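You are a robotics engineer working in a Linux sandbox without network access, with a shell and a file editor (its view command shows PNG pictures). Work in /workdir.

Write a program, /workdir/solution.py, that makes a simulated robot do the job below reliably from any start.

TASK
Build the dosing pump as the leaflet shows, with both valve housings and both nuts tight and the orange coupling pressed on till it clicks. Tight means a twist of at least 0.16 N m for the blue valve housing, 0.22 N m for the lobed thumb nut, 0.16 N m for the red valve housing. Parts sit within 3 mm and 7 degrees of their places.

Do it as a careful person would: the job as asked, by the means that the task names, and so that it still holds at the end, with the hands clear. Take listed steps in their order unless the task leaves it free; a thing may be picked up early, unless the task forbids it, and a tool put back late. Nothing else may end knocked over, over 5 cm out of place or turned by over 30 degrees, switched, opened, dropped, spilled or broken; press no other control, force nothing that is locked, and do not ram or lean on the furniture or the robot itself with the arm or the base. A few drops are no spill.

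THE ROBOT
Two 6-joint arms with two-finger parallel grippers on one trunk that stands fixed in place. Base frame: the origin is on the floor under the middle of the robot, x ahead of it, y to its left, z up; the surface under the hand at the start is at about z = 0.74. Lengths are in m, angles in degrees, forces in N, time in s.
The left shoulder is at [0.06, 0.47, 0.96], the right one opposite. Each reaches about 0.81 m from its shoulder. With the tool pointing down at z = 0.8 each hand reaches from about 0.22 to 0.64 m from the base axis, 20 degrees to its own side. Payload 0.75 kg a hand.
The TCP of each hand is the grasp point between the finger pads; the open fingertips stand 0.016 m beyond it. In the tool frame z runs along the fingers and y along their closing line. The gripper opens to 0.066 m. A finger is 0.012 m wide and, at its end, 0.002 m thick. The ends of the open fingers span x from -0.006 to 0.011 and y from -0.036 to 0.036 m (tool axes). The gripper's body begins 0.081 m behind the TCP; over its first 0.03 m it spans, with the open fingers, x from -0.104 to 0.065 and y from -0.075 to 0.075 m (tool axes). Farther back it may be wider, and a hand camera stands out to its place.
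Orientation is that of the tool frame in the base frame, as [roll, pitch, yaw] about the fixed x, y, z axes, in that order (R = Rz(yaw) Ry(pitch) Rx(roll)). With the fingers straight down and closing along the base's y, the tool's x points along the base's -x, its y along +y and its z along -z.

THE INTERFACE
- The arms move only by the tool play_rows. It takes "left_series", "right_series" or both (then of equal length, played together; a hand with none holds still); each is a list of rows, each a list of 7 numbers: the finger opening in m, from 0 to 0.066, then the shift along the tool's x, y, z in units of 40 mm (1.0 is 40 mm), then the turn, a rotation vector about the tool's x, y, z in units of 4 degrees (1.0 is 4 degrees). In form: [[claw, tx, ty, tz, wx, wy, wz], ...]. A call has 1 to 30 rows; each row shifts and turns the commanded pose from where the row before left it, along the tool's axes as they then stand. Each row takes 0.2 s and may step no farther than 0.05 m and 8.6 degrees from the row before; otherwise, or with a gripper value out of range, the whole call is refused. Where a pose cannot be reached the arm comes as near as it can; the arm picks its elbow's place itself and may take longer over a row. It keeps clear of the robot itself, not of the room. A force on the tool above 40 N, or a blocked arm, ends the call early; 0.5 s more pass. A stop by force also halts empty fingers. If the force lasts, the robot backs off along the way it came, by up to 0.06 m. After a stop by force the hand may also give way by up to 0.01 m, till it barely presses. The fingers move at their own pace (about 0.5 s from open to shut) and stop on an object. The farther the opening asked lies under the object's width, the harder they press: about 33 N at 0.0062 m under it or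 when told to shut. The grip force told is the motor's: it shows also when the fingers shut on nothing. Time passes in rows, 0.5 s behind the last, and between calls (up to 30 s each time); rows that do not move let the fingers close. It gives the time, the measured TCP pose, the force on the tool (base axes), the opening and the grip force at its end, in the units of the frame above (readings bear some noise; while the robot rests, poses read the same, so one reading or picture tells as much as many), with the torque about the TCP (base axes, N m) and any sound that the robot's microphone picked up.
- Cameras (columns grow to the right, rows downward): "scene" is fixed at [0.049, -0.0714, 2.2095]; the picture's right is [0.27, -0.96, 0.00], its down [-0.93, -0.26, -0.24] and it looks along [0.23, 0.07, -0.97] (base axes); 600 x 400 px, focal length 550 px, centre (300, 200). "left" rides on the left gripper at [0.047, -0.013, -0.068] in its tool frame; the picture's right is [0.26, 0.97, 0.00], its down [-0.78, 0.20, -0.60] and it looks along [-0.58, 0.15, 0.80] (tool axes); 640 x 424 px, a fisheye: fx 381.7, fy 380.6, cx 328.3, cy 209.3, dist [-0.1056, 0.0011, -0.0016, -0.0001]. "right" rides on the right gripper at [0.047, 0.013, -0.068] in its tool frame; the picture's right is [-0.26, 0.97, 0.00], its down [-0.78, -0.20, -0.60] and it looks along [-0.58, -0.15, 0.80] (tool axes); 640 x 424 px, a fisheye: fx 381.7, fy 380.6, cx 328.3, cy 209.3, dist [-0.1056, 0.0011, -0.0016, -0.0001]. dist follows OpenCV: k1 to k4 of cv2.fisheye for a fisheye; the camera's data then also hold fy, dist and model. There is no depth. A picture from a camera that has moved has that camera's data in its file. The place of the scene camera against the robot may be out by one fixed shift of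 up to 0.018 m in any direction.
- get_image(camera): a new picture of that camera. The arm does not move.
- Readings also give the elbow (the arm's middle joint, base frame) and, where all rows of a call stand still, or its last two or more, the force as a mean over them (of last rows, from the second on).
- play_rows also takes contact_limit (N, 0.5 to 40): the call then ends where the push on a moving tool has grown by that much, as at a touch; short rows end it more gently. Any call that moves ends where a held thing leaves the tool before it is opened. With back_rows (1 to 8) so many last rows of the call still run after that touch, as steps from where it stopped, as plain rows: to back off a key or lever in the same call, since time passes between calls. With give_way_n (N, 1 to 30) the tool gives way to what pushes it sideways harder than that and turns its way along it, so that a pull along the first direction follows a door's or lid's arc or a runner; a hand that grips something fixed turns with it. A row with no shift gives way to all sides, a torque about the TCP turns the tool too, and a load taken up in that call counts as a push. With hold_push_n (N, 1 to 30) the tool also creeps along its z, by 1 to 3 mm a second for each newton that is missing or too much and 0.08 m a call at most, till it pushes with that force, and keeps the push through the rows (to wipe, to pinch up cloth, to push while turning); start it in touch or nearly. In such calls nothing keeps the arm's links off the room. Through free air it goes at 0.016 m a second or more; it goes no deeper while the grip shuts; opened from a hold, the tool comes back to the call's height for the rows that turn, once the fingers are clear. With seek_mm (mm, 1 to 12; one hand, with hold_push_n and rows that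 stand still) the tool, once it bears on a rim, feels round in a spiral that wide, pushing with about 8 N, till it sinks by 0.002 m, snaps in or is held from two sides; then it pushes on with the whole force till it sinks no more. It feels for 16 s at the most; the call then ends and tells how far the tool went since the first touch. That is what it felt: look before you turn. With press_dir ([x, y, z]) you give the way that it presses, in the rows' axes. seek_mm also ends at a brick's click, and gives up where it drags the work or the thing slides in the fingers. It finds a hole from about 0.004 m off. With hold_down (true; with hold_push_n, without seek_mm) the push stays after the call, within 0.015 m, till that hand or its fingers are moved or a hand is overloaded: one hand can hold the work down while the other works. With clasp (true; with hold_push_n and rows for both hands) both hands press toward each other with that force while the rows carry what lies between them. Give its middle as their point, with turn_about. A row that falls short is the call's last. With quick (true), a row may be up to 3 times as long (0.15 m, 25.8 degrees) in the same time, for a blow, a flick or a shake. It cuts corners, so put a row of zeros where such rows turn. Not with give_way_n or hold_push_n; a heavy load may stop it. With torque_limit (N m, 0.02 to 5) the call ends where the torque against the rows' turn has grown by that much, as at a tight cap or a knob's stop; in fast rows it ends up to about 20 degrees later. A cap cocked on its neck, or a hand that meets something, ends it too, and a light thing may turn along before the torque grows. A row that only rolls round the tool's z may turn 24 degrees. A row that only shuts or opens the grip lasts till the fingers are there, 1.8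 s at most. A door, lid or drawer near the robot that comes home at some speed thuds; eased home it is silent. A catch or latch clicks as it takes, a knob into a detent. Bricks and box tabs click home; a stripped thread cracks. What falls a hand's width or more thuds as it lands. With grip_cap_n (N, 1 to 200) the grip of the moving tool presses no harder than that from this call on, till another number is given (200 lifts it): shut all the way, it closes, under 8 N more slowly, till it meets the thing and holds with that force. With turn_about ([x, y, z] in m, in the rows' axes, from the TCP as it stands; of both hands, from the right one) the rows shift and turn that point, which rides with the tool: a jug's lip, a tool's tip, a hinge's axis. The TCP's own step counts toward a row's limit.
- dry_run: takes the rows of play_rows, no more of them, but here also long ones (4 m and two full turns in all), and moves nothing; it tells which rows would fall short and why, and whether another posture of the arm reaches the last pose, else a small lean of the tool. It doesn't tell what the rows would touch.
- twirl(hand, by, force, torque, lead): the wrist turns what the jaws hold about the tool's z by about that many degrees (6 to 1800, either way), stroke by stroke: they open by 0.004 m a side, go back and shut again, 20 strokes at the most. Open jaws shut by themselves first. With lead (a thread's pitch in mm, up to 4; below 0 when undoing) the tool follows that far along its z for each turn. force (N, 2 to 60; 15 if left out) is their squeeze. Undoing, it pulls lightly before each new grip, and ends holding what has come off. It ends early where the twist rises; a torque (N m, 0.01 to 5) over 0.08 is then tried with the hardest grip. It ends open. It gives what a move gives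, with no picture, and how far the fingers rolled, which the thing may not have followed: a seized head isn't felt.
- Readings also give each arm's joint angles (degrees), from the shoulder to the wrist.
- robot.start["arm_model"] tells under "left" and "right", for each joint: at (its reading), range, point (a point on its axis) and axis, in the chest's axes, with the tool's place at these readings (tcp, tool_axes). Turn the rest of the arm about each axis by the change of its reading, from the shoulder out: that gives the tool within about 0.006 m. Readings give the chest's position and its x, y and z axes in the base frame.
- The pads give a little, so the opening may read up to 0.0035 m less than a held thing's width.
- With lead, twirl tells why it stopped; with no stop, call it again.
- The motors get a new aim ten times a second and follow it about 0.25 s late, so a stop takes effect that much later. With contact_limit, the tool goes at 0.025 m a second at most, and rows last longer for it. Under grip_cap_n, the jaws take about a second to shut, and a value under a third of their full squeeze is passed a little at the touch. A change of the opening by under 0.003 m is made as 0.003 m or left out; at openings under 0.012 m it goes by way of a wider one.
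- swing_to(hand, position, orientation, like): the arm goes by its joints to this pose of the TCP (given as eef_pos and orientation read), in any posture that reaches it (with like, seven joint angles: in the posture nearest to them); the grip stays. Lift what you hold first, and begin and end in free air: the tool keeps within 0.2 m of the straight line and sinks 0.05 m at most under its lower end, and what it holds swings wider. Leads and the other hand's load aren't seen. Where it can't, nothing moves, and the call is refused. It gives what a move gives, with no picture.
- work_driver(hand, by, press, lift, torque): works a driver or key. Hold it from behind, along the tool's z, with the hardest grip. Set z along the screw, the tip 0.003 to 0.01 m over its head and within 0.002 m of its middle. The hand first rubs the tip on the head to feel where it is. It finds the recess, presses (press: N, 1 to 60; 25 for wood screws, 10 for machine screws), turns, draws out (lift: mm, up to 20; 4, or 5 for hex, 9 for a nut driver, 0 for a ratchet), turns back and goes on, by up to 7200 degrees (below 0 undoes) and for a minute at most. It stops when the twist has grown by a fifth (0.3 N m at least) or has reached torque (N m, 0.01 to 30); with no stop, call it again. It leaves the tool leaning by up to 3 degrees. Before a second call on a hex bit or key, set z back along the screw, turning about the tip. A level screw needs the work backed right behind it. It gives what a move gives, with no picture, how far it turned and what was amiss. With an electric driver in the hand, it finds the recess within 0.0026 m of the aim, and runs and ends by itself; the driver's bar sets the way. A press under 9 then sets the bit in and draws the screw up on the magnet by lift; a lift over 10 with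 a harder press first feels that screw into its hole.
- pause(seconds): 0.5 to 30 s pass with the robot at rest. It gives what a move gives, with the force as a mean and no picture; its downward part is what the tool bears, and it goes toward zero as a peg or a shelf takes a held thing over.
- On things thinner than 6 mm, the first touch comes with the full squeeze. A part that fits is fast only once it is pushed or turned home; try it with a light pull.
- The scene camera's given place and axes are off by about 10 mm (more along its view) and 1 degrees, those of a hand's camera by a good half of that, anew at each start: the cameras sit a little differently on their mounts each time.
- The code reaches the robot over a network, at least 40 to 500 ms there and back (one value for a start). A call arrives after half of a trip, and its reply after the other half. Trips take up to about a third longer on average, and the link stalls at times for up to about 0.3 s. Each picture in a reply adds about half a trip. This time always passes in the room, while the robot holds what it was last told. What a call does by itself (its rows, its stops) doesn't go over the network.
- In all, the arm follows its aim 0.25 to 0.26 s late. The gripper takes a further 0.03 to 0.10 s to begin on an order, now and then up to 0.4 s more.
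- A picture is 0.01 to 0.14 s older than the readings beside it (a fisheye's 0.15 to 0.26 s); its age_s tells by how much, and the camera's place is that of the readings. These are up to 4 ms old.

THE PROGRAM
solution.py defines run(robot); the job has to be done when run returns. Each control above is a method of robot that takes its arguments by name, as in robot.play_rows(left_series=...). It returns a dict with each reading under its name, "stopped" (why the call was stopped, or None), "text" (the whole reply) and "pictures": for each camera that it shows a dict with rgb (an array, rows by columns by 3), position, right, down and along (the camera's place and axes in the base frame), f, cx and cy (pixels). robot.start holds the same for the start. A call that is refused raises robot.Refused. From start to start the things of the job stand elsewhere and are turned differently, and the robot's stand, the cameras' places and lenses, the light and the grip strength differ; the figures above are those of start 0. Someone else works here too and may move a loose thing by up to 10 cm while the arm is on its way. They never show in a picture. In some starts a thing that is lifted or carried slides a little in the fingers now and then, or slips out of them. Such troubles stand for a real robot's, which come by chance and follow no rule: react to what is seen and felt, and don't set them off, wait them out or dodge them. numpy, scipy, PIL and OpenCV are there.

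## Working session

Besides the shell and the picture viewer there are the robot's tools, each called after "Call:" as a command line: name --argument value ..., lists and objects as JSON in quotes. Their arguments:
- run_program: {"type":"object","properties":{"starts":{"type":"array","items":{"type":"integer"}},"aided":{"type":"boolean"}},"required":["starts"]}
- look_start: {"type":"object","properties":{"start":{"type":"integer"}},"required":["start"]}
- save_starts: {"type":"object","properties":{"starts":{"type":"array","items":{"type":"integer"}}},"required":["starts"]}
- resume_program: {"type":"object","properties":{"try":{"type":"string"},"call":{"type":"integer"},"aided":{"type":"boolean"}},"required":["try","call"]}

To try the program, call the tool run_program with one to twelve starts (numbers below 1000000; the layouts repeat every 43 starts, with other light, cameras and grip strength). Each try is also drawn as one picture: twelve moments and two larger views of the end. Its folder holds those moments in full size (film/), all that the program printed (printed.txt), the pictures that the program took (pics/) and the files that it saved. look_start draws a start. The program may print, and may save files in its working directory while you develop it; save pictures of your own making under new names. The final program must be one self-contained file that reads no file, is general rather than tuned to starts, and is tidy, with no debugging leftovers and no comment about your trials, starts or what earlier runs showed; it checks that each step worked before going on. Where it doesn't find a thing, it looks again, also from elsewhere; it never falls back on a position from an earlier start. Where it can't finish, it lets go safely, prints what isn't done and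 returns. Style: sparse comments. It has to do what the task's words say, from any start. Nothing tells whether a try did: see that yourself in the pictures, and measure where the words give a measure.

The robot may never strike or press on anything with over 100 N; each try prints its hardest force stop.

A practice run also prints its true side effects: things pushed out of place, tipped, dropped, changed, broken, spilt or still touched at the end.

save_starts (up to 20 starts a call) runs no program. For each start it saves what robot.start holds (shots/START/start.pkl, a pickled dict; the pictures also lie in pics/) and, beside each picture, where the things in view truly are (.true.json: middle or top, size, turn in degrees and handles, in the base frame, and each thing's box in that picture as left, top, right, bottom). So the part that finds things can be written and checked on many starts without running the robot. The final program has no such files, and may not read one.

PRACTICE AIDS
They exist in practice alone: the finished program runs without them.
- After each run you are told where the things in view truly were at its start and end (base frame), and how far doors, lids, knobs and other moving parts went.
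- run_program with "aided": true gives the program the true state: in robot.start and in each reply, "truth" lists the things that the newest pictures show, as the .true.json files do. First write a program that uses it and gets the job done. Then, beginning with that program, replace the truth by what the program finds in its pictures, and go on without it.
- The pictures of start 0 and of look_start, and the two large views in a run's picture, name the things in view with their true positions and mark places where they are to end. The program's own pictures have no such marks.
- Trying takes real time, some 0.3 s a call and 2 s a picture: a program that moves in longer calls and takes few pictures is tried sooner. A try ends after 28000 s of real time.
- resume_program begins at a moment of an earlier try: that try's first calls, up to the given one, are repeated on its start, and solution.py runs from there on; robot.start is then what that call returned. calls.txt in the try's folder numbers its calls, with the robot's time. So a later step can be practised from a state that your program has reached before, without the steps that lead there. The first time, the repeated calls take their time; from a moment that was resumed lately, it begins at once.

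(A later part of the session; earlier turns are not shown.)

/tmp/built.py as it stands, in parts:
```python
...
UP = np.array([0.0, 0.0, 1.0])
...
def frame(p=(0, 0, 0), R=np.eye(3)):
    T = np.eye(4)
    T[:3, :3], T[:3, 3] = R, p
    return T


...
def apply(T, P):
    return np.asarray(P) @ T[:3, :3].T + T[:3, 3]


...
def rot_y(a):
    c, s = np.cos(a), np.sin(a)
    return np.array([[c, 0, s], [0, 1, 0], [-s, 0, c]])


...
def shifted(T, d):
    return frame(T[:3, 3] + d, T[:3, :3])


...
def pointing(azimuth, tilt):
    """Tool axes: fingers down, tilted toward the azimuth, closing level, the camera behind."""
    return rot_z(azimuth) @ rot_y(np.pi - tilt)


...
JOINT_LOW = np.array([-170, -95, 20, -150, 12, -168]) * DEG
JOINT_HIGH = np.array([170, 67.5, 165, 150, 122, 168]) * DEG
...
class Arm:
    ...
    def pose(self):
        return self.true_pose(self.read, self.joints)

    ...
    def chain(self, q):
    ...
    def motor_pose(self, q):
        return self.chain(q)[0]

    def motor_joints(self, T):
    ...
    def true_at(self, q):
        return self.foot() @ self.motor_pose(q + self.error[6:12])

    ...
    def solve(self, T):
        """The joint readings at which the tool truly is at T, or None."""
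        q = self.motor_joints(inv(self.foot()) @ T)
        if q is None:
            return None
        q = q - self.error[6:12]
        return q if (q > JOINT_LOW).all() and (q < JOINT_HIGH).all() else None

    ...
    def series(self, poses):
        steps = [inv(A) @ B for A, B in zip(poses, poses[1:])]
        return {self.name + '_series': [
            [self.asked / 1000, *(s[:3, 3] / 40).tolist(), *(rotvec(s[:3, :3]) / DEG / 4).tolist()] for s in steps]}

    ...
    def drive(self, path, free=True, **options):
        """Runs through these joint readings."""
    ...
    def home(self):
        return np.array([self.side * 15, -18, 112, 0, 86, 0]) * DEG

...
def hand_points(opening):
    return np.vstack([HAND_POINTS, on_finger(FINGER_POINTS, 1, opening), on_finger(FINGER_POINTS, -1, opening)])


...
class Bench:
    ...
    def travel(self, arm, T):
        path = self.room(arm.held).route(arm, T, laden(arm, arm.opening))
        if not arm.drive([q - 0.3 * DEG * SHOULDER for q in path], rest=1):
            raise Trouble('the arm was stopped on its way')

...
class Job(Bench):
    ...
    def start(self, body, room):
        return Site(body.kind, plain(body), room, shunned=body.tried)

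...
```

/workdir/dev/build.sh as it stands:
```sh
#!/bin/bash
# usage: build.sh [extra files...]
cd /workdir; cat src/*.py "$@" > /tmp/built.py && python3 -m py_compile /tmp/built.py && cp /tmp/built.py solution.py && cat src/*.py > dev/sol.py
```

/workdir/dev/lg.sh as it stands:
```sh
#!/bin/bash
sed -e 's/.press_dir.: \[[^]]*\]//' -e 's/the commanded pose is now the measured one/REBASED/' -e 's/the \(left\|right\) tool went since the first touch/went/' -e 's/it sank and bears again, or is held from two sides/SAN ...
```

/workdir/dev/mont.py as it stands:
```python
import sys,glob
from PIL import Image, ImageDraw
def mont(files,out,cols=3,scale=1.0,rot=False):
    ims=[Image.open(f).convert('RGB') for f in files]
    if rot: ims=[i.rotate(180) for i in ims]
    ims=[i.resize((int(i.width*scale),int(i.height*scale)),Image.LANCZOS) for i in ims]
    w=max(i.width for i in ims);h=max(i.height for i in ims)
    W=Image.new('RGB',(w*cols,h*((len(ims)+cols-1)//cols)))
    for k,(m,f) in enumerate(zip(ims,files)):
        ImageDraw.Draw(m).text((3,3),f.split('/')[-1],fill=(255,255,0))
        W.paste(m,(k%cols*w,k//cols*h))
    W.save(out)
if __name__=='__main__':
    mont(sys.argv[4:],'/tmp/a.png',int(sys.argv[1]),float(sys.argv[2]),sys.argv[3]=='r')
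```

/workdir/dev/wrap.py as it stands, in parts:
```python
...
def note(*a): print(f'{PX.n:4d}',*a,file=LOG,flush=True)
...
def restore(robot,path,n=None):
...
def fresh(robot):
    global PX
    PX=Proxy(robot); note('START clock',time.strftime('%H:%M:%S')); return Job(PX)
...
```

```bash
cd /workdir; for s in 43 45 48 50 54 56; do echo == $s; dev/lg.sh 043_start$s 230 | grep -E "DROP|ways|RESULT|AFTER|NOWAY|TROUBLE|STILL|RELAY|found|STRAY" | sed -e 's/np.float64//g'; done
```

```text
== 43
  58 DROP spacer [ 349. -212.  803.] lean 7
  62   found spacer 1 [ 364. -204.  746.] score 0.76 False
  71   ways 90/31 0.83 0.88; 90/-149 0.82 0.88; 0/-98 0.41 0.78;
  71 RESULT spacer [([362.0, -204.0, 750.0], 90, 31)] truth [([586.0, -173.0, 745.0], 0, None), ([364.0, -201.0, 750.0], 90, None)]
  71 RELAY spacer right cost 19.7 at [ 362. -204.  750.] to [ 266. -320.  750.] lean 90
  94 RELAY spacer right cost 19.8 at [ 269. -316.  750.] to [ 512. -356.  750.] lean 90
 117 RELAY spacer right cost 19.7 at [ 517. -357.  750.] to [ 266. -320.  750.] lean 90
 143 STILL spacer 1.5707963267948966
 144 AFTER spacer [ 272. -315.  750.] [([586.0, -173.0, 745.0], 0), ([275.0, -313.0, 750.0], 90)]
 159 DROP barrel [481. 242. 860.] lean 15
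 163   found barrel 1 [554. 225. 762.] score 0.89 False
 172   ways 90/1 0.91 0.93; 90/-179 0.91 0.93; 90/-90 0.21 0.33; 0/92 0.11 0.36;
 172 RESULT barrel [([555.0, 225.0, 762.0], 90, 1)] truth [([554.0, 228.0, 762.0], 90, None)]
 172 RELAY barrel left cost 21.7 at [555. 225. 762.] to [238.  59. 762.] lean 90
 196 RELAY barrel left cost 17.3 at [238.  96. 762.] to [310. 124. 740.] lean 0
 206 TROUBLE the fingers did not get round the barrel
 210 TROUBLE no free way for the hand
 214 TROUBLE no free way for the hand
 218 TROUBLE no free way for the hand
 222 TROUBLE no free way for the hand
 226 TROUBLE no free way for the hand
== 45
  58 DROP ball [300. 122. 788.] lean 16
  62   found ball 1 [301. 119. 748.] score 0.56 False
  65   found ball 2 [299. 121. 748.] score 0.55 False
  65 RESULT ball [([297.0, 121.0, 748.0], 0, -166)] truth [([295.0, 120.0, 748.0], 16, None), ([515.0, -33.0, 748.0], 0, None)]
  65 AFTER ball [297. 121. 748.] [([295.0, 120.0, 748.0], 16), ([515.0, -33.0, 748.0], 0)]
  80 DROP blue [445. 110. 792.] lean 12
  84   found blue 1 [444. 139. 761.] score 0.84 False
  93   ways 90/90 0.88 0.88; 90/-90 0.56 0.81; 90/-1 0.24 0.42; 0/130 0.19 0.47; 180/106 0.20 0.45;
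  93 RESULT blue [([445.0, 139.0, 761.0], 90, 90)] truth [([441.0, 138.0, 761.0], 90, None)]
  93 RELAY blue left cost 15.6 at [445. 139. 761.] to [486. 412. 740.] lean 0
 120 AFTER blue [487. 412. 765.] [([487.0, 410.0, 765.0], 0)]
 139 DROP coupling [ 366. -338.  857.] lean 23
 143   found coupling 1 [ 330. -465.  753.] score 0.78 False
 152   ways 180/-60 0.66 0.87; 0/103 0.50 0.88; 90/163 0.25 0.68; 90/-18 0.21 0.69;
 152 RESULT coupling [([330.0, -464.0, 753.0], 180, -60)] truth []
 152 RELAY coupling right cost 21.4 at [ 330. -464.  753.] to [ 478. -313.  751.] lean 90
 177 RELAY coupling right cost 13.6 at [ 478. -300.  751.] to [ 398. -372.  740.] lean 0
 203 AFTER coupling [ 397. -371.  753.] []
 219 DROP piston [307. 283. 857.] lean 8
 238   found piston 6 [453. 425. 806.] score 0.33 False
 247   ways 0/-98 0.25 0.37; 96/-174 0.24 0.36; 96/-138 0.24 0.34; 96/-3 0.19 0.36; 96/-34 0.15 0.35;
 250   found piston 7 [453. 425. 806.] score 0.33 True
 253   found piston 8 [453. 425. 806.] score 0.33 True
 256   found piston 9 [453. 425. 806.] score 0.33 True
 259   found piston 10 [453. 425. 806.] score 0.33 True
 262   found piston 11 [453. 425. 806.] score 0.33 True
 265   found piston 12 [453. 424. 806.] score 0.33 True
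 268   found piston 13 [453. 425. 806.] score 0.31 True
 274   found piston 14 [453. 425. 806.] score 0.31 True
 277   found piston 15 [453. 425. 806.] score 0.31 True
 280   found piston 16 [453. 425. 806.] score 0.31 True
 283   found piston 17 [453. 425. 806.] score 0.31 True
 286   found piston 18 [453. 425. 806.] score 0.31 True
 289   found piston 19 [453. 425. 806.] score 0.31 True
 292   found piston 20 [453. 425. 806.] score 0.31 True
 295   found piston 21 [453. 425. 806.] score 0.31 True
 298   found piston 22 [453. 425. 806.] score 0.31 True
 301   found piston 23 [453. 425. 806.] score 0.31 True
 306   found piston 24 [453. 425. 806.] score 0.31 True
 309   found piston 25 [453. 425. 806.] score 0.31 True
 312   found piston 26 [453. 425. 806.] score 0.33 True
 315   found piston 27 [453. 425. 806.] score 0.31 True
 318   found piston 28 [453. 425. 806.] score 0.30 True
 321   found piston 29 [453. 425. 806.] score 0.31 True
 324   found piston 30 [453. 425. 806.] score 0.31 True
 327   found piston 31 [453. 425. 806.] score 0.31 True
 330   found piston 32 [453. 425. 806.] score 0.31 True
 333   found piston 33 [453. 425. 806.] score 0.31 True
 338   found piston 34 [453. 425. 806.] score 0.31 True
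 341   found piston 35 [453. 425. 806.] score 0.31 True
 344   found piston 36 [453. 425. 806.] score 0.31 True
 347   found piston 37 [453. 425. 806.] score 0.31 True
 350   found piston 38 [453. 425. 806.] score 0.31 True
 353   found piston 39 [453. 425. 806.] score 0.31 True
 356   found piston 40 [453. 425. 806.] score 0.31 True
 359   found piston 41 [453. 425. 806.] score 0.31 True
 362   found piston 42 [453. 425. 806.] score 0.31 True
 365   found piston 43 [453. 425. 806.] score 0.31 True
 365 RESULT piston [] truth [([180.0, 252.0, 752.0], 96, None)]
 382 DROP seat [418.  88. 803.] lean 7
 386   found seat 1 [392. 111. 752.] score 0.80 False
 395   ways 90/-161 0.69 0.91; 90/18 0.45 0.80; 90/-61 0.37 0.82; 180/-30 0.30 0.83; 0/35 0.32 0.76;
 395 RESULT seat [([391.0, 111.0, 752.0], 90, -161)] truth [([387.0, 110.0, 752.0], 90, None), ([447.0, 425.0, 750.0], 0, None)]
 395 RELAY seat left cost 20.0 at [391. 111. 752.] to [431. 203. 752.] lean 90
 419 RELAY seat left cost 17.4 at [438. 195. 752.] to [484. 252. 752.] lean 90
 445 RELAY seat left cost 17.3 at [493. 253. 752.] to [431. 187. 752.] lean 90
 471 STILL seat 1.5707963267948966
 472 AFTER seat [437. 180. 752.] [([432.0, 175.0, 752.0], 90), ([447.0, 425.0, 750.0], 0)]
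 476   STRAY seat [313. 289. 750.]
 487 DROP cage [476. 283. 844.] lean 17
 491   found cage 1 [506. 196. 752.] score 0.80 False
 500   ways 180/-33 0.79 0.88; 0/-133 0.66 0.90; 90/-22 0.38 0.78; 90/157 0.36 0.78;
 506   found seat 2 [450. 426. 752.] score 0.79 False
 515   ways 180/58 0.91 0.85; 0/-94 0.71 0.85; 90/-18 0.39 0.78; 90/167 0.39 0.78; 90/3 0.40 0.76;
 515 RESULT cage [([505.0, 197.0, 752.0], 180, -33)] truth [([-229.0, 663.0, 12.0], 90, None), ([502.0, 196.0, 751.0], 180, None)]
 515 RELAY cage left cost 22.0 at [505. 197. 752.] to [302. 352. 752.] lean 90
 533   STRAY cage [243. 279. 752.]
 541 RELAY cage left cost 13.8 at [302. 340. 752.] to [486. 244. 740.] lean 0
 569 AFTER cage [487. 244. 752.] [([-229.0, 663.0, 12.0], 90), ([485.0, 243.0, 751.0], 0)]
 723 DROP barrel [444.  63. 792.] lean 11
 727   found barrel 1 [534. -74. 762.] score 0.87 False
 738   STRAY ball [517. -33. 748.]
 738   ways 90/-135 0.89 0.96; 90/45 0.89 0.96; 0/-97 0.12 0.43; 90/-45 0.23 0.09; 90/126 0.08 0.24;
 873 RESULT barrel [([534.0, -74.0, 762.0], 90, -135)] truth [([530.0, -74.0, 762.0], 90, None)]
 873 RELAY barrel right cost 15.2 at [534. -74. 762.] to [ 302. -324.  740.] lean 0
 878   STRAY ball [517. -33. 748.]
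 902 AFTER barrel [ 302. -324.  777.] [([299.0, -324.0, 777.0], 0)]
== 48
  60 DROP red [410.  58. 835.] lean 77
 196 RESULT red [] truth []
 210 DROP gland [ 478. -196.  833.] lean 13
 214   found gland 1 [ 509. -395.  762.] score 0.79 False
 223   ways 118/41 0.58 0.94; 180/-25 0.27 0.87; 118/-14 0.26 0.77; 118/-36 0.26 0.75; 0/-152 0.29 0.69;
 223 RESULT gland [([511.0, -394.0, 759.0], 118, 41)] truth [([507.0, -393.0, 758.0], 119, None)]
 223 RELAY gland right cost 19.5 at [ 511. -394.  759.] to [ 461. -260.  762.] lean 90
 248 RELAY gland right cost 14.1 at [ 476. -260.  762.] to [ 534. -420.  740.] lean 0
 252   STRAY gland [ 476. -260.  762.]
 252 TROUBLE the gland is no longer there
 256   found gland 1 [ 386. -266.  759.] score 0.74 False
 265   ways 180/45 0.75 0.85; 118/34 0.31 0.69; 118/6 0.28 0.64; 90/-126 0.27 0.54; 118/92 0.23 0.58;
 282 DROP barrel [514.  73. 791.] lean 11
 286   found barrel 1 [602. 110. 762.] score 0.85 False
 295   ways 90/-131 0.95 0.84; 90/49 0.94 0.84; 90/-23 0.15 0.27; 0/122 0.12 0.28;
 295 RESULT barrel [([603.0, 110.0, 762.0], 90, -131)] truth [([599.0, 110.0, 762.0], 90, None)]
 295 RELAY barrel left cost 22.0 at [603. 110. 762.] to [294.  83. 762.] lean 90
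 321 RELAY barrel left cost 16.1 at [295. 119. 762.] to [ 294. -132.  740.] lean 0
 347 AFTER barrel [ 295. -134.  777.] [([293.0, -137.0, 777.0], 180)]
 365 DROP piston [ 464. -351.  824.] lean 8
 369   found piston 1 [ 465. -349.  806.] score 0.61 False
 378   ways 0/-91 0.76 0.65; 96/8 0.26 0.38; 96/178 0.26 0.37; 96/157 0.23 0.39; 96/-156 0.24 0.37;
 378 RESULT piston [([464.0, -350.0, 806.0], 0, -91)] truth [([461.0, -348.0, 805.0], 0, None)]
 379 AFTER piston [ 464. -350.  806.] [([461.0, -348.0, 805.0], 0)]
 394 DROP spacer [ 404. -359.  828.] lean 14
 398   found spacer 1 [ 376. -358.  746.] score 0.84 False
 407   ways 0/-178 0.86 0.81; 90/-152 0.33 0.73; 90/176 0.32 0.74; 90/28 0.33 0.73; 90/-5 0.31 0.73;
 407 RESULT spacer [([375.0, -358.0, 746.0], 0, -178)] truth [([609.0, -65.0, 745.0], 0, None), ([372.0, -357.0, 745.0], 0, None)]
 408 AFTER spacer [ 375. -358.  746.] [([609.0, -65.0, 745.0], 0), ([372.0, -357.0, 745.0], 0)]
 424 DROP sleeve [ 494. -303.  825.] lean 14
 428   found sleeve 1 [ 431. -339.  751.] score 0.75 False
 437   ways 0/73 0.82 0.82; 90/-112 0.43 0.81; 90/69 0.42 0.81; 90/-12 0.28 0.71; 90/167 0.26 0.71;
 437 RESULT sleeve [([430.0, -338.0, 751.0], 0, 73)] truth [([427.0, -337.0, 751.0], 0, None)]
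 438 AFTER sleeve [ 430. -338.  751.] [([427.0, -337.0, 751.0], 0)]
 455 DROP coupling [ 496. -388.  789.] lean 17
 459   found coupling 1 [ 493. -387.  753.] score 0.76 False
 468   ways 0/105 0.68 0.72; 180/68 0.61 0.73; 90/-73 0.24 0.61; 90/112 0.15 0.61;
 468 RESULT coupling [([493.0, -386.0, 753.0], 0, 105)] truth []
 469 AFTER coupling [ 493. -386.  753.] []
== 50
  60 DROP coupling [ 478. -173.  789.] lean 6
  64   found coupling 1 [ 473. -155.  753.] score 0.68 False
  73   ways 0/11 0.64 0.81; 180/-40 0.57 0.81; 90/-155 0.28 0.60; 90/26 0.19 0.62; 90/113 0.23 0.49;
  73 RESULT coupling [([474.0, -156.0, 753.0], 0, 11)] truth []
  74 AFTER coupling [ 474. -156.  753.] []
  89 DROP nut [ 608. -345.  790.] lean 13
  93   found nut 1 [ 659. -315.  757.] score 0.75 False
 102   ways 180/39 0.56 0.89; 0/148 0.40 0.75; 90/180 0.34 0.74; 64/-121 0.31 0.76; 64/152 0.30 0.75;
 102 RESULT nut [([661.0, -313.0, 752.0], 180, 39)] truth [([362.0, -161.0, 752.0], 0, None)]
 102 RELAY nut right cost 34.8 at [ 661. -313.  752.] to [ 294. -104.  757.] lean 90
 129 RELAY nut right cost 20.0 at [ 295. -115.  757.] to [ 294. -172.  740.] lean 0
 159 AFTER nut [ 295. -172.  752.] [([362.0, -161.0, 752.0], 0)]
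 176 DROP barrel [468. 312. 791.] lean 7
 180   found barrel 1 [425. 303. 762.] score 0.60 False
 189   ways 90/-161 0.92 0.95; 90/19 0.48 0.74; 90/177 0.17 0.43; 90/-79 0.15 0.31; 90/101 0.15 0.31;
 189 RESULT barrel [([416.0, 299.0, 762.0], 90, -161)] truth [([409.0, 303.0, 762.0], 90, None)]
 189 RELAY barrel left cost 17.0 at [416. 299. 762.] to [366. 220. 740.] lean 0
 218 AFTER barrel [366. 220. 777.] [([360.0, 224.0, 777.0], 0)]
 235 DROP cage [ 397. -207.  794.] lean 10
 242   found cage 2 [441.  -9. 752.] score 0.81 False
 254   ways 90/170 0.69 0.87; 90/-11 0.55 0.87; 90/-101 0.28 0.79; 90/77 0.29 0.78; 90/19 0.27 0.77;
 254 RESULT cage [([442.0, -10.0, 752.0], 90, 170)] truth [([437.0, -5.0, 752.0], 90, None), ([381.0, 167.0, 751.0], 0, None)]
 254 NOWAY cage
 255 AFTER cage [442. -10. 752.] [([437.0, -5.0, 752.0], 90), ([381.0, 167.0, 751.0], 0)]
 270 DROP ball [429. 334. 788.] lean 13
 274   found ball 1 [431. 335. 748.] score 0.49 False
 277   found ball 2 [429. 335. 748.] score 0.49 False
 277 RESULT ball [([431.0, 335.0, 748.0], 0, 23)] truth [([421.0, 338.0, 748.0], 13, None), ([570.0, -7.0, 748.0], 0, None)]
 277 AFTER ball [431. 335. 748.] [([421.0, 338.0, 748.0], 13), ([570.0, -7.0, 748.0], 0)]
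 294 DROP gland [ 566. -133.  792.] lean 9
 298   found gland 1 [ 595. -158.  757.] score 0.90 False
 307   ways 0/135 0.80 0.91; 118/0 0.34 0.87; 180/165 0.34 0.84; 118/57 0.32 0.84; 118/-40 0.29 0.84;
 307 RESULT gland [([599.0, -156.0, 757.0], 0, 135)] truth [([596.0, -150.0, 757.0], 0, None)]
 308 AFTER gland [ 599. -156.  757.] [([596.0, -150.0, 757.0], 0)]
 325 DROP seat [412. 108. 806.] lean 6
 329   found seat 1 [439. 120. 750.] score 0.79 False
 338   ways 180/14 0.91 0.80; 0/9 0.69 0.76; 90/168 0.38 0.73; 90/-18 0.41 0.70; 90/19 0.39 0.68;
 338 RESULT seat [([438.0, 120.0, 750.0], 180, 14)] truth [([434.0, 124.0, 750.0], 0, None), ([395.0, 33.0, 750.0], 0, None)]
 338 NOWAY seat
 339 AFTER seat [438. 120. 750.] [([434.0, 124.0, 750.0], 0), ([395.0, 33.0, 750.0], 0)]
== 54
  59 TROUBLE the arm was stopped on its way
  68   found barrel 1 [339.  95. 777.] score 0.90 False
  77   ways 0/13 0.82 0.78; 90/-58 0.15 0.35; 90/124 0.12 0.34; 90/-14 0.12 0.32; 90/167 0.12 0.32;
  91 DROP seat [528. 349. 841.] lean 4
  95   found seat 1 [584. 352. 752.] score 0.75 False
 104   ways 90/-135 0.66 0.92; 90/45 0.54 0.80; 180/-65 0.34 0.82; 90/-36 0.35 0.77; 0/78 0.30 0.74;
 104 RESULT seat [([582.0, 351.0, 752.0], 90, -135)] truth [([339.0, 26.0, 750.0], 0, None), ([582.0, 354.0, 752.0], 90, None)]
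 104 RELAY seat left cost 15.7 at [582. 351. 752.] to [374. 420. 740.] lean 0
 129 AFTER seat [372. 420. 750.] [([339.0, 26.0, 750.0], 0), ([372.0, 422.0, 750.0], 0)]
 148 DROP spacer [334. 195. 848.] lean 19
 152   found spacer 1 [380. 209. 746.] score 0.83 False
 161   ways 0/138 0.81 0.88; 90/2 0.27 0.79; 90/-180 0.27 0.79;
 161 RESULT spacer [([380.0, 210.0, 746.0], 0, 138)] truth []
 162 AFTER spacer [380. 210. 746.] []
 175 DROP seal [488. 372. 820.] lean 10
 179   found seal 1 [488. 373. 744.] score 0.71 False
 179 RESULT seal [([488.0, 373.0, 744.0], 0, 166)] truth []
 179 AFTER seal [488. 373. 744.] []
 193 DROP cage [345. 304. 836.] lean 18
 200   found cage 2 [235. 315. 752.] score 0.84 False
 209   ways 90/174 0.79 0.93; 90/-6 0.74 0.93; 0/-12 0.29 0.68; 180/-162 0.28 0.68; 90/82 0.31 0.63;
 209 RESULT cage [([237.0, 314.0, 752.0], 90, 174)] truth []
 209 RELAY cage left cost 18.1 at [237. 314. 752.] to [290. 252. 752.] lean 90
 232 RELAY cage left cost 14.7 at [301. 253. 752.] to [310. 340. 740.] lean 0
 258 AFTER cage [312. 339. 752.] []
 273 DROP nut [ 535. -180.  847.] lean 8
 277   found nut 1 [ 746. -224.  755.] score 0.74 False
 286   ways 180/-30 0.69 0.88; 64/179 0.37 0.72; 64/-83 0.32 0.75; 90/-170 0.33 0.74; 90/-159 0.34 0.73;
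 286 RESULT nut [([752.0, -222.0, 752.0], 180, -30)] truth []
 286 NOWAY nut
 287 AFTER nut [ 752. -222.  752.] []
 306 DROP blue [443. 379. 785.] lean 11
 310   found blue 1 [390. 291. 761.] score 0.55 False
 313   found blue 2 [342. 347. 761.] score 0.87 False
 319   STRAY ball [438. 390. 748.]
 322   STRAY seat [372. 420. 750.]
 322   ways 90/129 0.85 0.86; 90/-52 0.48 0.80; 0/160 0.20 0.42; 180/14 0.20 0.42; 90/-141 0.17 0.44;
 594 RESULT blue [([343.0, 347.0, 761.0], 90, 129)] truth []
 594 RELAY blue left cost 22.7 at [343. 347. 761.] to [236. 318. 761.] lean 90
 622 RELAY blue left cost 14.2 at [254. 300. 761.] to [510. 244. 740.] lean 0
 626   STRAY seat [372. 420. 750.]
 650 AFTER blue [510. 245. 765.] []
== 56
  99 DROP cage [360. 258. 820.] lean 7
 235 RESULT cage [] truth [([252.0, 79.0, 751.0], 0, None), ([54.0, 159.0, 57.0], 180, None)]
 249 DROP spacer [ 491. -214.  807.] lean 8
 253   found spacer 1 [ 486. -219.  746.] score 0.74 False
 262   ways 90/39 0.75 0.86; 90/-141 0.75 0.86; 0/46 0.31 0.74;
 262 RESULT spacer [([484.0, -220.0, 750.0], 90, 39)] truth [([488.0, -215.0, 750.0], 90, None), ([348.0, 70.0, 745.0], 0, None)]
 262 RELAY spacer right cost 61.5 at [ 484. -220.  750.] to [ 244. -124.  750.] lean 90
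 287 RELAY spacer right cost 47.4 at [ 237. -124.  750.] to [230. 110. 750.] lean 90
 302 TROUBLE the spacer is not in the fingers
 311   found spacer 1 [ 200. -140.  750.] score 0.72 False
 320   ways 90/131 0.78 0.69; 90/-49 0.76 0.70; 90/32 0.38 0.64; 90/-147 0.35 0.64; 0/111 0.33 0.63;
 335 DROP gland [ 463. -300.  854.] lean 14
 342   found gland 2 [323. 653. 762.] score 0.50 False
 353   ways 90/-154 0.00 0.00; 0/0 0.00 0.00; 90/0 0.00 0.00; 90/40 0.00 0.00; 90/80 0.00 0.00;
 358   found gland 3 [323. 653. 762.] score 0.50 True
 361   found gland 4 [ 341. -219.  759.] score 0.69 False
 370   ways 0/-96 0.57 0.49; 180/-24 0.39 0.47; 118/81 0.28 0.47; 118/2 0.27 0.46; 118/-34 0.24 0.43;
 370 RESULT gland [([343.0, -217.0, 757.0], 0, -96)] truth [([347.0, -213.0, 758.0], 3, None)]
 371 AFTER gland [ 343. -217.  757.] [([347.0, -213.0, 758.0], 3)]
 387 DROP blue [525. 202. 822.] lean 16
 391   found blue 1 [484. 133. 765.] score 0.84 False
 400   ways 180/-177 0.72 0.92; 0/30 0.57 0.73; 90/-43 0.21 0.62; 90/136 0.16 0.63; 90/79 0.16 0.48;
 400 RESULT blue [([485.0, 131.0, 765.0], 180, -177)] truth []
 400 RELAY blue left cost 26.6 at [485. 131. 765.] to [454. 307. 761.] lean 90
 424 RELAY blue left cost 15.5 at [454. 332. 761.] to [286. 236. 740.] lean 0
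 450 AFTER blue [286. 236. 765.] [([287.0, 239.0, 765.0], 0)]
 466 DROP nut [ 369. -132.  801.] lean 9
 470   found nut 1 [ 291. -141.  752.] score 0.74 False
 479   ways 180/38 0.51 0.85; 64/-152 0.32 0.77; 64/-62 0.32 0.75; 64/-128 0.31 0.73; 0/-105 0.29 0.74;
 479 RESULT nut [([291.0, -139.0, 752.0], 180, 38)] truth [([295.0, -137.0, 752.0], 180, None), ([372.0, -352.0, 752.0], 0, None)]
 479 NOWAY nut
 480 AFTER nut [ 291. -139.  752.] [([295.0, -137.0, 752.0], 180)]
 493 DROP seat [ 320. -263.  827.] lean 7
 500   found seat 2 [ 334. -258.  752.] score 0.62 False
 509   ways 180/-123 0.85 0.84; 90/-146 0.34 0.76; 90/38 0.35 0.72; 90/-116 0.34 0.72; 0/105 0.35 0.71;
 509 RESULT seat [([333.0, -259.0, 750.0], 180, -123)] truth []
 509 NOWAY seat
 510 AFTER seat [ 333. -259.  750.] []
 529 DROP red [539. 205. 883.] lean 96
 533   found red 1 [484. 253. 761.] score 0.61 False
 542   ways 90/88 0.74 0.68; 90/-92 0.50 0.68; 180/-64 0.18 0.54; 0/90 0.21 0.45; 90/-5 0.18 0.43;
 542 RESULT red [([486.0, 253.0, 761.0], 90, 88)] truth []
 542 RELAY red left cost 17.5 at [486. 253. 761.] to [238. 124. 740.] lean 0
 573 AFTER red [238. 124. 774.] []
```

```bash
cd /workdir; ls runs/043_start50/o_03*; python3 dev/mont.py 3 1 n runs/043_start50/o_0338_way*.jpg runs/043_start56/o_0509_way*.jpg; dev/lg.sh 043_start54 250 | sed -n 1,30p; dev/lg.sh 043_start43 250 | tail -32
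```

```text
runs/043_start50/o_0307_way0.jpg
runs/043_start50/o_0307_way1.jpg
runs/043_start50/o_0307_way2.jpg
runs/043_start50/o_0308_up.jpg
runs/043_start50/o_0320_shut.jpg
runs/043_start50/o_0329_for.jpg
runs/043_start50/o_0338_way0.jpg
runs/043_start50/o_0338_way1.jpg
runs/043_start50/o_0338_way2.jpg
runs/043_start50/o_0339_up.jpg
   0 START clock 17:20:08
  44 survey 20 [('ball', np.float64(0.48))]
  44   TRUTH
  44 CHECKPOINT survey t 78.8 clock 17:21:54 cpu 23
  44 MOVE barrel left
  47   look barrel support 0.76 patch 0.76 [0.3 0. ] tilt 7 [-54.  26.  95.   2.  52.  -5.]
  53   approach 7 [ 0.5 -0.1  2.1  0.2  0.  -0.1]
  55   shut 41.7 15.1 support 0.78 [-0.4 -0.4] [4.1 0.2 8.9]
  57   hold 42.6 n 350 support 0.28 fav 0.33 [ 0.5 -0.9  0.2] [ 0.1  0.4 -0. ] est lean 0.9 foot [338.   97.3 765.2]
  59     >> {} stop1: the held thing left the tool; REBASED
  59 TROUBLE the arm was stopped on its way
  59 CHECKPOINT zbarrel t 117.8 clock 17:22:14 cpu 25
  68   found barrel 1 [339.  95. 777.] score 0.90 False
  77   ways 0/13 0.82 0.78; 90/-58 0.15 0.35; 90/124 0.12 0.34; 90/-14 0.12 0.32; 90/167 0.12 0.32;
  77 MOVE seat left
  80   look seat support 0.71 patch 0.93 [ 0.5 -0.6] tilt 7 [-58.  22. 113.   5.  37. -22.]
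  85   approach 6 [-1.1 -0.5  0.7 -0.2 -0.  -0.2]
  87   shut 22.8 22.4 support 0.64 [1.  0.2] [ 5.5  0.1 11.9]
  89   hold 22.8 n 197 support 0.92 fav 0.33 [0.  0.  0.1] [ 0. -0. -0.] est lean 0.2 foot [281.3 134.3 761.9]
  91 DROP seat [528. 349. 841.] lean 4
  92     >> {} heard: thud
  95   found seat 1 [584. 352. 752.] score 0.75 False
 104   ways 90/-135 0.66 0.92; 90/45 0.54 0.80; 180/-65 0.34 0.82; 90/-36 0.35 0.77; 0/78 0.30 0.74;
 104 RESULT seat [([582.0, 351.0, 752.0], 90, -135)] truth [([339.0, 26.0, 750.0], 0, None), ([582.0, 354.0, 752.0], 90, None)]
 104 RELAY seat left cost 15.7 at [582. 351. 752.] to [374. 420. 740.] lean 0
 107   look seat support 0.68 patch 0.92 [-0.4 -0.3] tilt -40 [-28.  41.  90.  54.  50.  72.]
 111   approach 5 [ 0.4  0.7 -0.3 -0.  -0.1 -0.1]
 113   shut 23.1 21.7 support 0.64 [ 1.3 -1. ] [ 7.3  0.2 15.6]
 116   hold 23.1 n 165 support 0.92 fav 0.33 [ 0.  -0.   0.1] [ 0.   0.2 -0. ] est lean 90.0 foot [589.3 356.5 776.9]
 119   hold 23.1 n 165 support 0.87 fav 0.33 [-0.1  0.   0.1] [ 0.  -0.1 -0. ] est lean 1.3 foot [377.5 414.7 767.7]
 172   ways 90/1 0.91 0.93; 90/-179 0.91 0.93; 90/-90 0.21 0.33; 0/92 0.11 0.36;
 172 RESULT barrel [([555.0, 225.0, 762.0], 90, 1)] truth [([554.0, 228.0, 762.0], 90, None)]
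 172 RELAY barrel left cost 21.7 at [555. 225. 762.] to [238.  59. 762.] lean 90
 175   look barrel support 1.00 patch 0.89 [-0.2  0.2] tilt -4 [-21.  53.  51. -12.  75. -16.]
 181   approach 7 [-0.4 -0.1  0.4  0.3  0.2  0. ]
 183   shut 42.0 16.2 support 1.00 [-0.3  0.7] [3.4 0.1 8.6]
 185   hold 42.0 n 173 support 1.00 fav 0.33 [-0.  0.  0.] [-0. -0.  0.] est lean 90.1 foot [516.8 225.4 783.5]
 188   hold 42.0 n 173 support 0.94 fav 0.33 [ 0.   0.  -0.1] [-0.   0.2  0. ] est lean 89.6 foot [245.5  63.8 780.3]
 188   bare 1.00 of 4
 192   touch off [-0.5 -0.   1.2] tilt [ 0.2 -0.2 -0. ] F [-2.5  3.2  0.8] t 308.5
 196 RELAY barrel left cost 17.3 at [238.  96. 762.] to [310. 124. 740.] lean 0
 200   look barrel support 0.92 patch 0.46 [-10.9  -2.4] tilt -26 [ -50.   17.  124.  -45.   35. -103.]
 203   look barrel support 0.96 patch 0.42 [-0.  -0.1] tilt -26 [ -52.   17.  125.  -46.   33. -105.]
 206     >> {} left hand out of reach, approached as far as the arm can: row 1 (row 1: the arm would meet the robot's body; short by 0.004 m and 0.0 degrees)
 206   approach 3 [-0.1 -0.9 -9.6 -0.2 -0.1  0.2]
 206 TROUBLE the fingers did not get round the barrel
 206 CHECKPOINT zbarrel t 327.3 clock 17:25:01 cpu 61
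 206 MOVE nut right
 210 TROUBLE no free way for the hand
 210 CHECKPOINT znut t 327.3 clock 17:25:03 cpu 61
 210 MOVE gland right
 214 TROUBLE no free way for the hand
 214 CHECKPOINT zgland t 327.3 clock 17:25:04 cpu 62
 214 MOVE blue left
 218 TROUBLE no free way for the hand
 218 CHECKPOINT zblue t 327.3 clock 17:25:06 cpu 63
 218 MOVE sleeve right
 222 TROUBLE no free way for the hand
 222 CHECKPOINT zsleeve t 327.3 clock 17:25:08 cpu 63
 222 MOVE seat left
 226 TROUBLE no free way for the hand
 226 CHECKPOINT zseat t 327.3 clock 17:25:10 cpu 64
```

View /tmp/a.png

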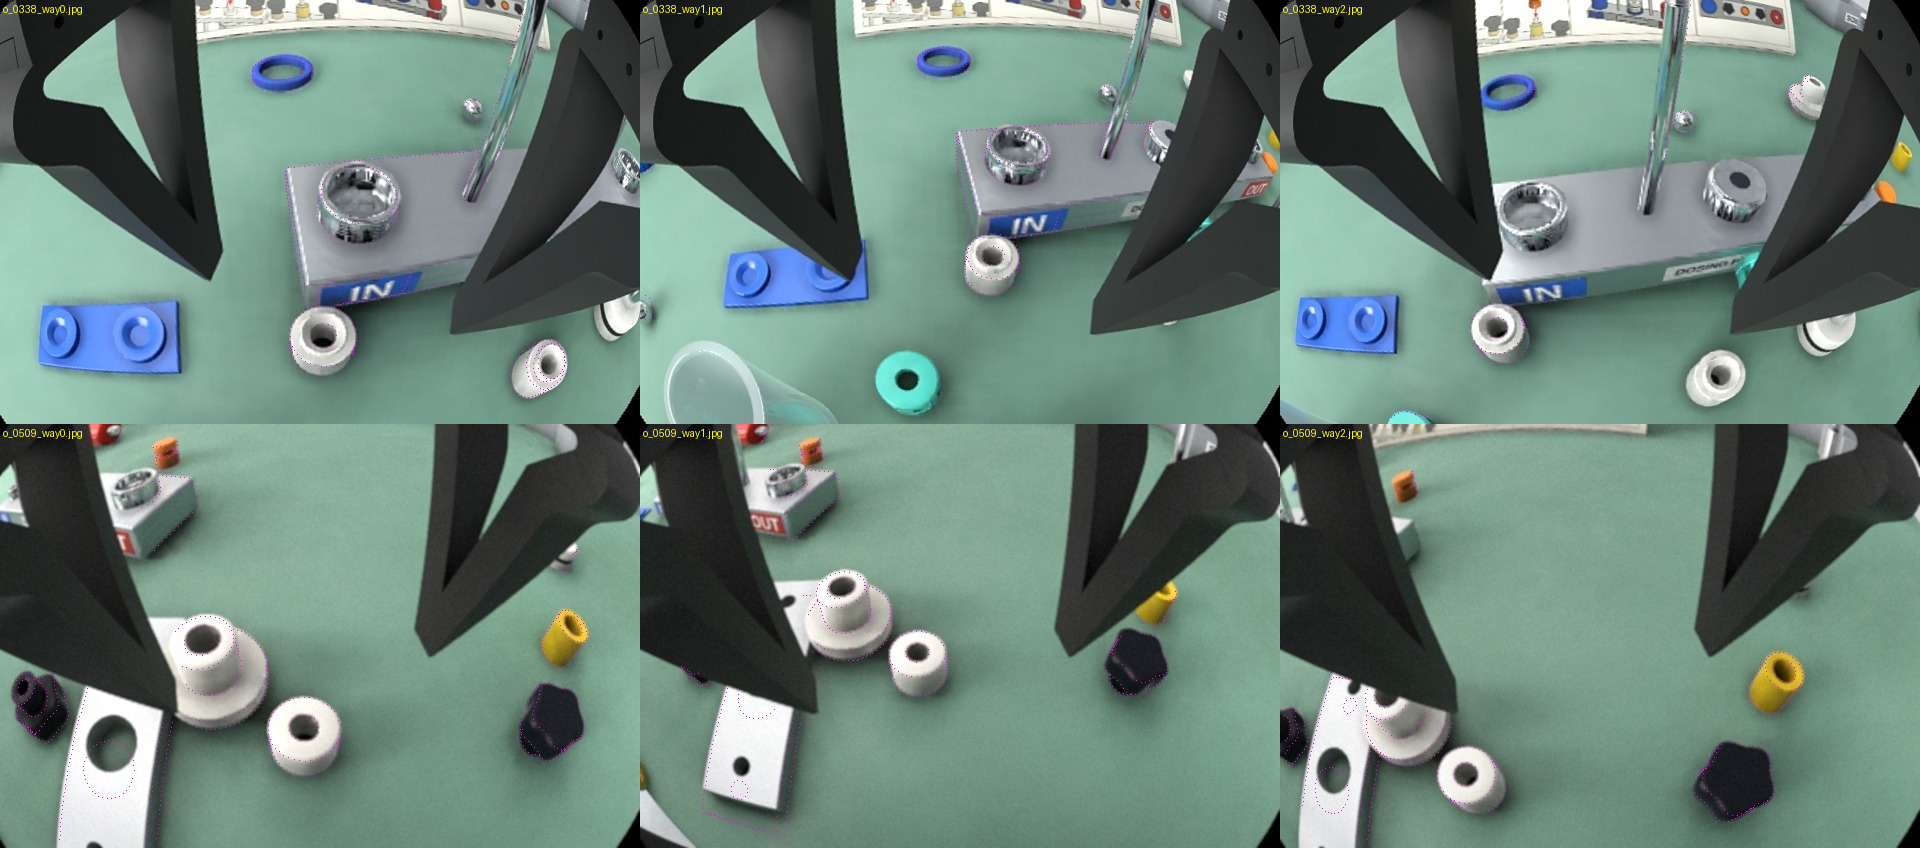

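```bash
cd /workdir; ls runs | sed 's/_start.*//' | uniq -c | awk '$1>2' | tr '\n' ' '; echo; grep -l "left the tool" runs/*/log.txt | while read f; do echo "== $f"; grep -n -B4 "left the tool" $f | grep -E "left the tool|MOVE|RELAY|hold|shut" | cut -c1-170; done | tail -70; sed -n 204,214p runs/043_start43/calls.txt | cut -c1-400
```

```text
     12 007       3 032      12 034      12 035      12 039      12 041       6 043 
== runs/034_start1/log.txt
176- 487 RELAY red left cost 16.6 [-72.34 -29.  ] at [369. 277. 761.] to [254.  60. 740.]
179- 499   shut 41.4 22.3 support 0.51 [-0.  -0.2] [5.1 0.4 9.6]
180: 501     >> play_rows {} stopped in row 1 (left hand): the held thing left the tool; the commanded pose is now the measured one
== runs/039_start15/log.txt
330- 775     >> play_rows {'hold_push_n': 4, 'press_dir': [0.2001772755972342, -0.08298456821923178, 0.9762390177471586], 'seek_mm': 3} the right tool went since the firs
333: 781     >> play_rows {} stopped in row 1 (right hand): the held thing left the tool; the commanded pose is now the measured one
== runs/040_start13/log.txt
335- 808 MOVE spacer left cost 7.2 at [347.  65. 746.] to [428.  41. 869.]
338- 820   shut 19.0 19.9 support 0.55 [0.8 0. ] [ 5.1  0.5 14.5]
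339: 821     >> play_rows {} stopped in row 4 (left hand): the held thing left the tool; the commanded pose is now the measured one
341: 823     >> play_rows {} stopped in row 1 (left hand): the held thing left the tool; the commanded pose is now the measured one
== runs/041_start45/log.txt
180- 464   shut 41.1 22.5 support 0.39 [-0.2  2.3] [-2.2 -0.5 12.6]
181- 467   hold 41.1 n 288 support 0.92 fav 0.24 [ 0.  -0.9 -0.1] [-0.  -0.1  0. ] est lean 0.6 foot [240.9 128.1 769. ]
183: 469     >> play_rows {} stopped in row 5 (right hand): the held thing left the tool; the commanded pose is now the measured one
== runs/041_start62/log.txt
565:1242     >> play_rows {} stopped in row 3 (right hand): the held thing left the tool; the commanded pose is now the measured one
== runs/043_start54/log.txt
8-  55   shut 41.7 15.1 support 0.78 [-0.4 -0.4] [4.1 0.2 8.9]
9-  57   hold 42.6 n 350 support 0.28 fav 0.33 [ 0.5 -0.9  0.2] [ 0.1  0.4 -0. ] est lean 0.9 foot [338.   97.3 765.2]
10:  59     >> play_rows {} stopped in row 1 (left hand): the held thing left the tool; the commanded pose is now the measured one
== runs/043_start56/log.txt
32- 287 RELAY spacer right cost 47.4 at [ 237. -124.  750.] to [230. 110. 750.] lean 90
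35- 299   shut 18.6 19.6 support 0.68 [-0.1 -0.5] [5.7 0.5 9.4]
36: 301     >> play_rows {} stopped in row 1 (right hand): the held thing left the tool; the commanded pose is now the measured one
204 325.1 s play_rows
205 326.3 s play_rows
206 327.3 s play_rows
207 328.4 s dry_run
208 328.7 s dry_run
209 329.0 s dry_run
210 329.3 s dry_run
211 330.0 s dry_run
212 330.3 s dry_run
213 330.6 s dry_run
214 330.9 s dry_run
```

```bash
cd /workdir; cat dev/rp.py; python3 dev/mont.py 3 1 n runs/043_start45/o_0152_way*.jpg runs/043_start45/o_0515_way*.jpg >/dev/null; ls runs/043_start45/pics | head -3; ls runs/043_start45/pics | wc -l
```

```text
# replays pictures of a run
from fake import *
import json,glob,os,sol
class Run:
    def __init__(s,name):
        s.dir=f'/workdir/runs/{name}'
        pics=sorted([p for p in glob.glob(s.dir+'/pics/*.png') if not p.split('/')[-1].startswith('000')],key=lambda p:int(p.split('/')[-1].split('_')[0]))
        tr=[json.loads(l) for l in open(s.dir+'/truth.jsonl')]
        s.pic={t[0]:p for p,t in zip(pics,tr)}; s.truth={t[0]:t[2] for t in tr}
        s.cks=sorted((pickle.load(open(p,'rb')) for p in glob.glob(s.dir+'/ck_*.pkl')),key=lambda d:d['n'])
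        s.log=[l.rstrip('\n') for l in open(s.dir+'/log.txt')]
    def job(s,n,cls=Job):
        d=([c for c in s.cks if c['n']<=n] or s.cks[:1])[-1]; job=cls.__new__(cls); job.__dict__.update(pickle.loads(pickle.dumps(d['job']))); job.missed=[]; job.strays=[]; job.taken=[]
        job.loose=[Body(*b[:2]) for b in d['loose']]; job.fitted=[Body(*b[:2]) for b in d['fitted']]; job.base=Body(*d['base'][:2]); job.arms=[]
        for st in d['arms']:
            a=Arm.__new__(Arm); a.__dict__.update(st); a.held=None; job.arms.append(a)
        return job
    def view(s,job,n,opening=66):
        p=s.pic[n]; pic=json.load(open(p[:-4]+'.json')); pic['rgb']=cv2.imread(p)[...,::-1].copy(); arm=job.arms['right' in p.split('/')[-1]]
        arm.read=camera_frame(pic)@inv(arm.mount); arm.joints=arm.motor_joints(arm.read); arm.opening=opening
        return View(arm,pic)
000_left.json
000_left.png
000_right.json
488
```

```bash
cd /workdir; cat > dev/m2.py <<'E'
def run(robot):
    job=restore(robot,'/workdir/runs/043_start43/ck_zbarrel.pkl',206); arm=job.arms[0]
    note(arm.pose.round(2), arm.chain(arm.joints)[1].round())
    def dry(path):
        path = np.array([arm.joints, *path])
        along = np.r_[0, np.cumsum(abs(np.diff(path, axis=0)).max(1) + 1e-6)]
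        poses = [arm.motor_pose(np.array([np.interp(s, along, q) for q in path.T])) for s in np.linspace(0, along[-1], 31)]
        note(robot.dry_run(**arm.series(poses))['text'][:700])
    note(robot.start['text'])
    dry([arm.solve(shifted(arm.pose,40*UP))])
    dry([arm.solve(shifted(arm.pose,100*UP))])
    dry([arm.solve(shifted(arm.pose,-40*arm.pose[:3,2]))])
    dry([arm.solve(shifted(arm.pose,40*UP+[20,0,0]))])
    arm.allows=lambda p:dry(p) or False
    with suppress(Trouble): job.travel(arm,arm.true_at(arm.home()))
E
dev/build.sh dev/wrap.py dev/m2.py
```

```text
(no output)
```

Call:
resume_program --try "043_start43" --call 206 --aided true

```text
start 43: the program ran to its end; ended at 330 s after 8 calls; force stops 0; side effects: none; picture: runs/044_start43/film.png
truly, at the start (base frame, m): valve seat middle [0.314, -0.034, 0.75], turned -112.0 degrees; valve ball middle [0.625, 0.315, 0.748], turned -26.0 degrees; ball cage middle [0.251, -0.158, 0.751], turned 132.0 degrees; brass spacer middle [0.586, -0.173, 0.745], turned 118.0 degrees; valve seat middle [0.463, 0.46, 0.75], turned 104.0 degrees; valve ball middle [0.328, -0.109, 0.748], turned 100.0 degrees; ball cage middle [0.594, 0.192, 0.751], turned -46.0 degrees; brass spacer middle [0.267, -0.231, 0.745], turned -31.0 degrees; barrel seal middle [0.598, 0.082, 0.744], turned -137.0 degrees; pump barrel middle [0.355, 0.393, 0.777], turned -92.0 degrees; pump piston middle [0.57, -0.07, 0.805], turned 78.0 degrees; rod gland middle [0.466, -0.273, 0.757], turned 128.0 degrees; pump yoke middle [0.287, -0.443, 0.745], turned 44.0 degrees; stroke sleeve middle [0.399, -0.301, 0.751], turned 3.0 degrees; blue valve housing middle [0.427, 0.316, 0.765], turned 36.0 degrees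; lobed thumb nut middle [0.438, -0.411, 0.752], turned 111.0 degrees
truly, at the end (base frame, m): valve seat middle [0.314, -0.034, 0.75], turned -112.0 degrees; valve ball middle [0.625, 0.315, 0.748], turned -26.0 degrees; ball cage middle [0.251, -0.158, 0.751], turned 132.0 degrees; brass spacer middle [0.586, -0.173, 0.745], turned 118.0 degrees; valve seat middle [0.463, 0.46, 0.75], turned 104.0 degrees; valve ball middle [0.328, -0.109, 0.748], turned 100.0 degrees; ball cage middle [0.594, 0.192, 0.751], turned -46.0 degrees; brass spacer middle [0.275, -0.313, 0.75], turned -47.0 degrees; barrel seal middle [0.598, 0.082, 0.744], turned -137.0 degrees; pump barrel middle [0.226, 0.095, 0.762], turned 1.0 degrees; pump piston middle [0.57, -0.07, 0.805], turned 78.0 degrees; rod gland middle [0.466, -0.273, 0.757], turned 128.0 degrees; pump yoke middle [0.287, -0.443, 0.745], turned 44.0 degrees; stroke sleeve middle [0.399, -0.301, 0.751], turned 3.0 degrees; blue valve housing middle [0.427, 0.316, 0.765], turned 36.0 degrees; lobed thumb nut middle [0.438, -0.411, 0.752], turned 111.0 degrees
```

```bash
cd /workdir; ls runs | tail -1; cat runs/044*/log.txt | cut -c1-900
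```

```text
044_start43
 206 [[  0.1   -0.98  -0.18 227.9 ]
 [ -0.91  -0.01  -0.42 124.32]
 [  0.41   0.21  -0.89 778.11]
 [  0.     0.     0.     1.  ]] [[  60.  470.  960.]
 [  60.  470.  960.]
 [ 168.  333. 1211.]
 [ 263.  211.  954.]
 [ 263.  211.  954.]
 [ 263.  211.  954.]]
 206 t: 327.3
left_eef_pos: [0.2267, 0.1289, 0.7758]
left_orientation: [168.2, -24.1, -87.1]
left_wrist_force: [0.9, -0.4, 1.5]
left_moment: [0.0, 0.12, -0.04]
left_grip_width: 0.0629
left_gripper_force: 0.1
left_joint angles: [51.9, 23.6, 0.0, 125.3, 54.7, 29.2, 94.0]
left_elbow: [0.168, 0.3331, 1.211]
left hand out of reach, approached as far as the arm can: row 1 (row 1: the arm would meet the robot's body; short by 0.004 m and 0.0 degrees)
right_eef_pos: [0.3129, -0.5416, 1.0466]
right_orientation: [178.3, 1.3, 164.8]
right_wrist_force: [0.6, -0.5, 0.1]
right_moment: [-0.03, 0.05, 0.03]
right_grip_width: 0.0288
right_gripper_force: 0.1
right_joint angles: [-17.1, -18.9, 0.0, 112.1, 1.7, 85.6, -2.1]
right_elbow: [0.021, -0.4579, 1.2631]
left joints allow a turn about the tool's z of: [0.0, 0.0]
chest position: [-0.0001, 0.0, 0.96]
chest axes: [[1.0, 0.0, 0.0], [0.0, 1.0, 0.0], [0.0, 0.0, 1.0]]
 206 every row is in reach
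 206 left hand would fall short: row 2 (row 2: the arm would meet the robot's body; short by 0.003 m and 0.0 degrees; another posture of the arm reaches the last pose)
 206 every row is in reach
 206 every row is in reach
 206 left hand would fall short: row 1, 2 (row 1: the arm would meet the robot's body; short by 0.015 m and 0.0 degrees; another posture of the arm reaches the last pose)
 206 left hand would fall short: row 1, 2 (row 1: the arm would meet the robot's body; short by 0.015 m and 0.0 degrees; another posture of the arm reaches the last pose)
 206 left hand would fall short: row 1, 2 (row 1: the arm would meet the robot's body; short by 0.016 m and 0.0 degrees; another posture of the arm reaches the last pose)
 206 left hand would fall short: row 1, 2 (row 1: the arm would meet the robot's body; short by 0.018 m and 0.0 degrees; another posture of the arm reaches the last pose)
```

```bash
cd /workdir; cat > dev/m2.py <<'E'
def run(robot):
    job=fresh(robot); arm=job.arms[0]; arm.drive([arm.home()]); job.arms[1].drive([job.arms[1].home()])
    def ok(T):
        q=arm.motor_joints(T)
        if q is None or (q<JOINT_LOW).any() or (q>JOINT_HIGH).any(): return None
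        poses=[arm.motor_pose(x) for x in np.linspace(arm.joints+arm.lag,q,6)]
        t=robot.dry_run(**arm.series(poses))['text']
        return 'body' not in t
    for name,R in (('side',pointing(-np.pi/2,0)),('sidelean',rot_y(-0.35)@pointing(-np.pi/2,0)),('in',pointing(0,-0.5))):
      for y in (0,100,200,300,-100):
        out=[]
        for z in (760,790,820,850,880,920):
            lo,hi=100,330
            if not ok(frame((hi,y,z),R)): out.append('--'); continue
            for _ in range(6):
                m=(lo+hi)/2; r=ok(frame((m,y,z),R))
                if r: hi=m
                else: lo=m; why=r
            P=apply(frame((hi,y,z),R),hand_points(66)); p=P[P[:,0].argmin()]
            out.append('%d:%.0f%s(%.0f,%.0f)'%(z,hi,'?'*(why is None),p[0],p[2]))
        note(name,y,*out)
E
dev/build.sh dev/wrap.py dev/m2.py
```

```text
(no output)
```

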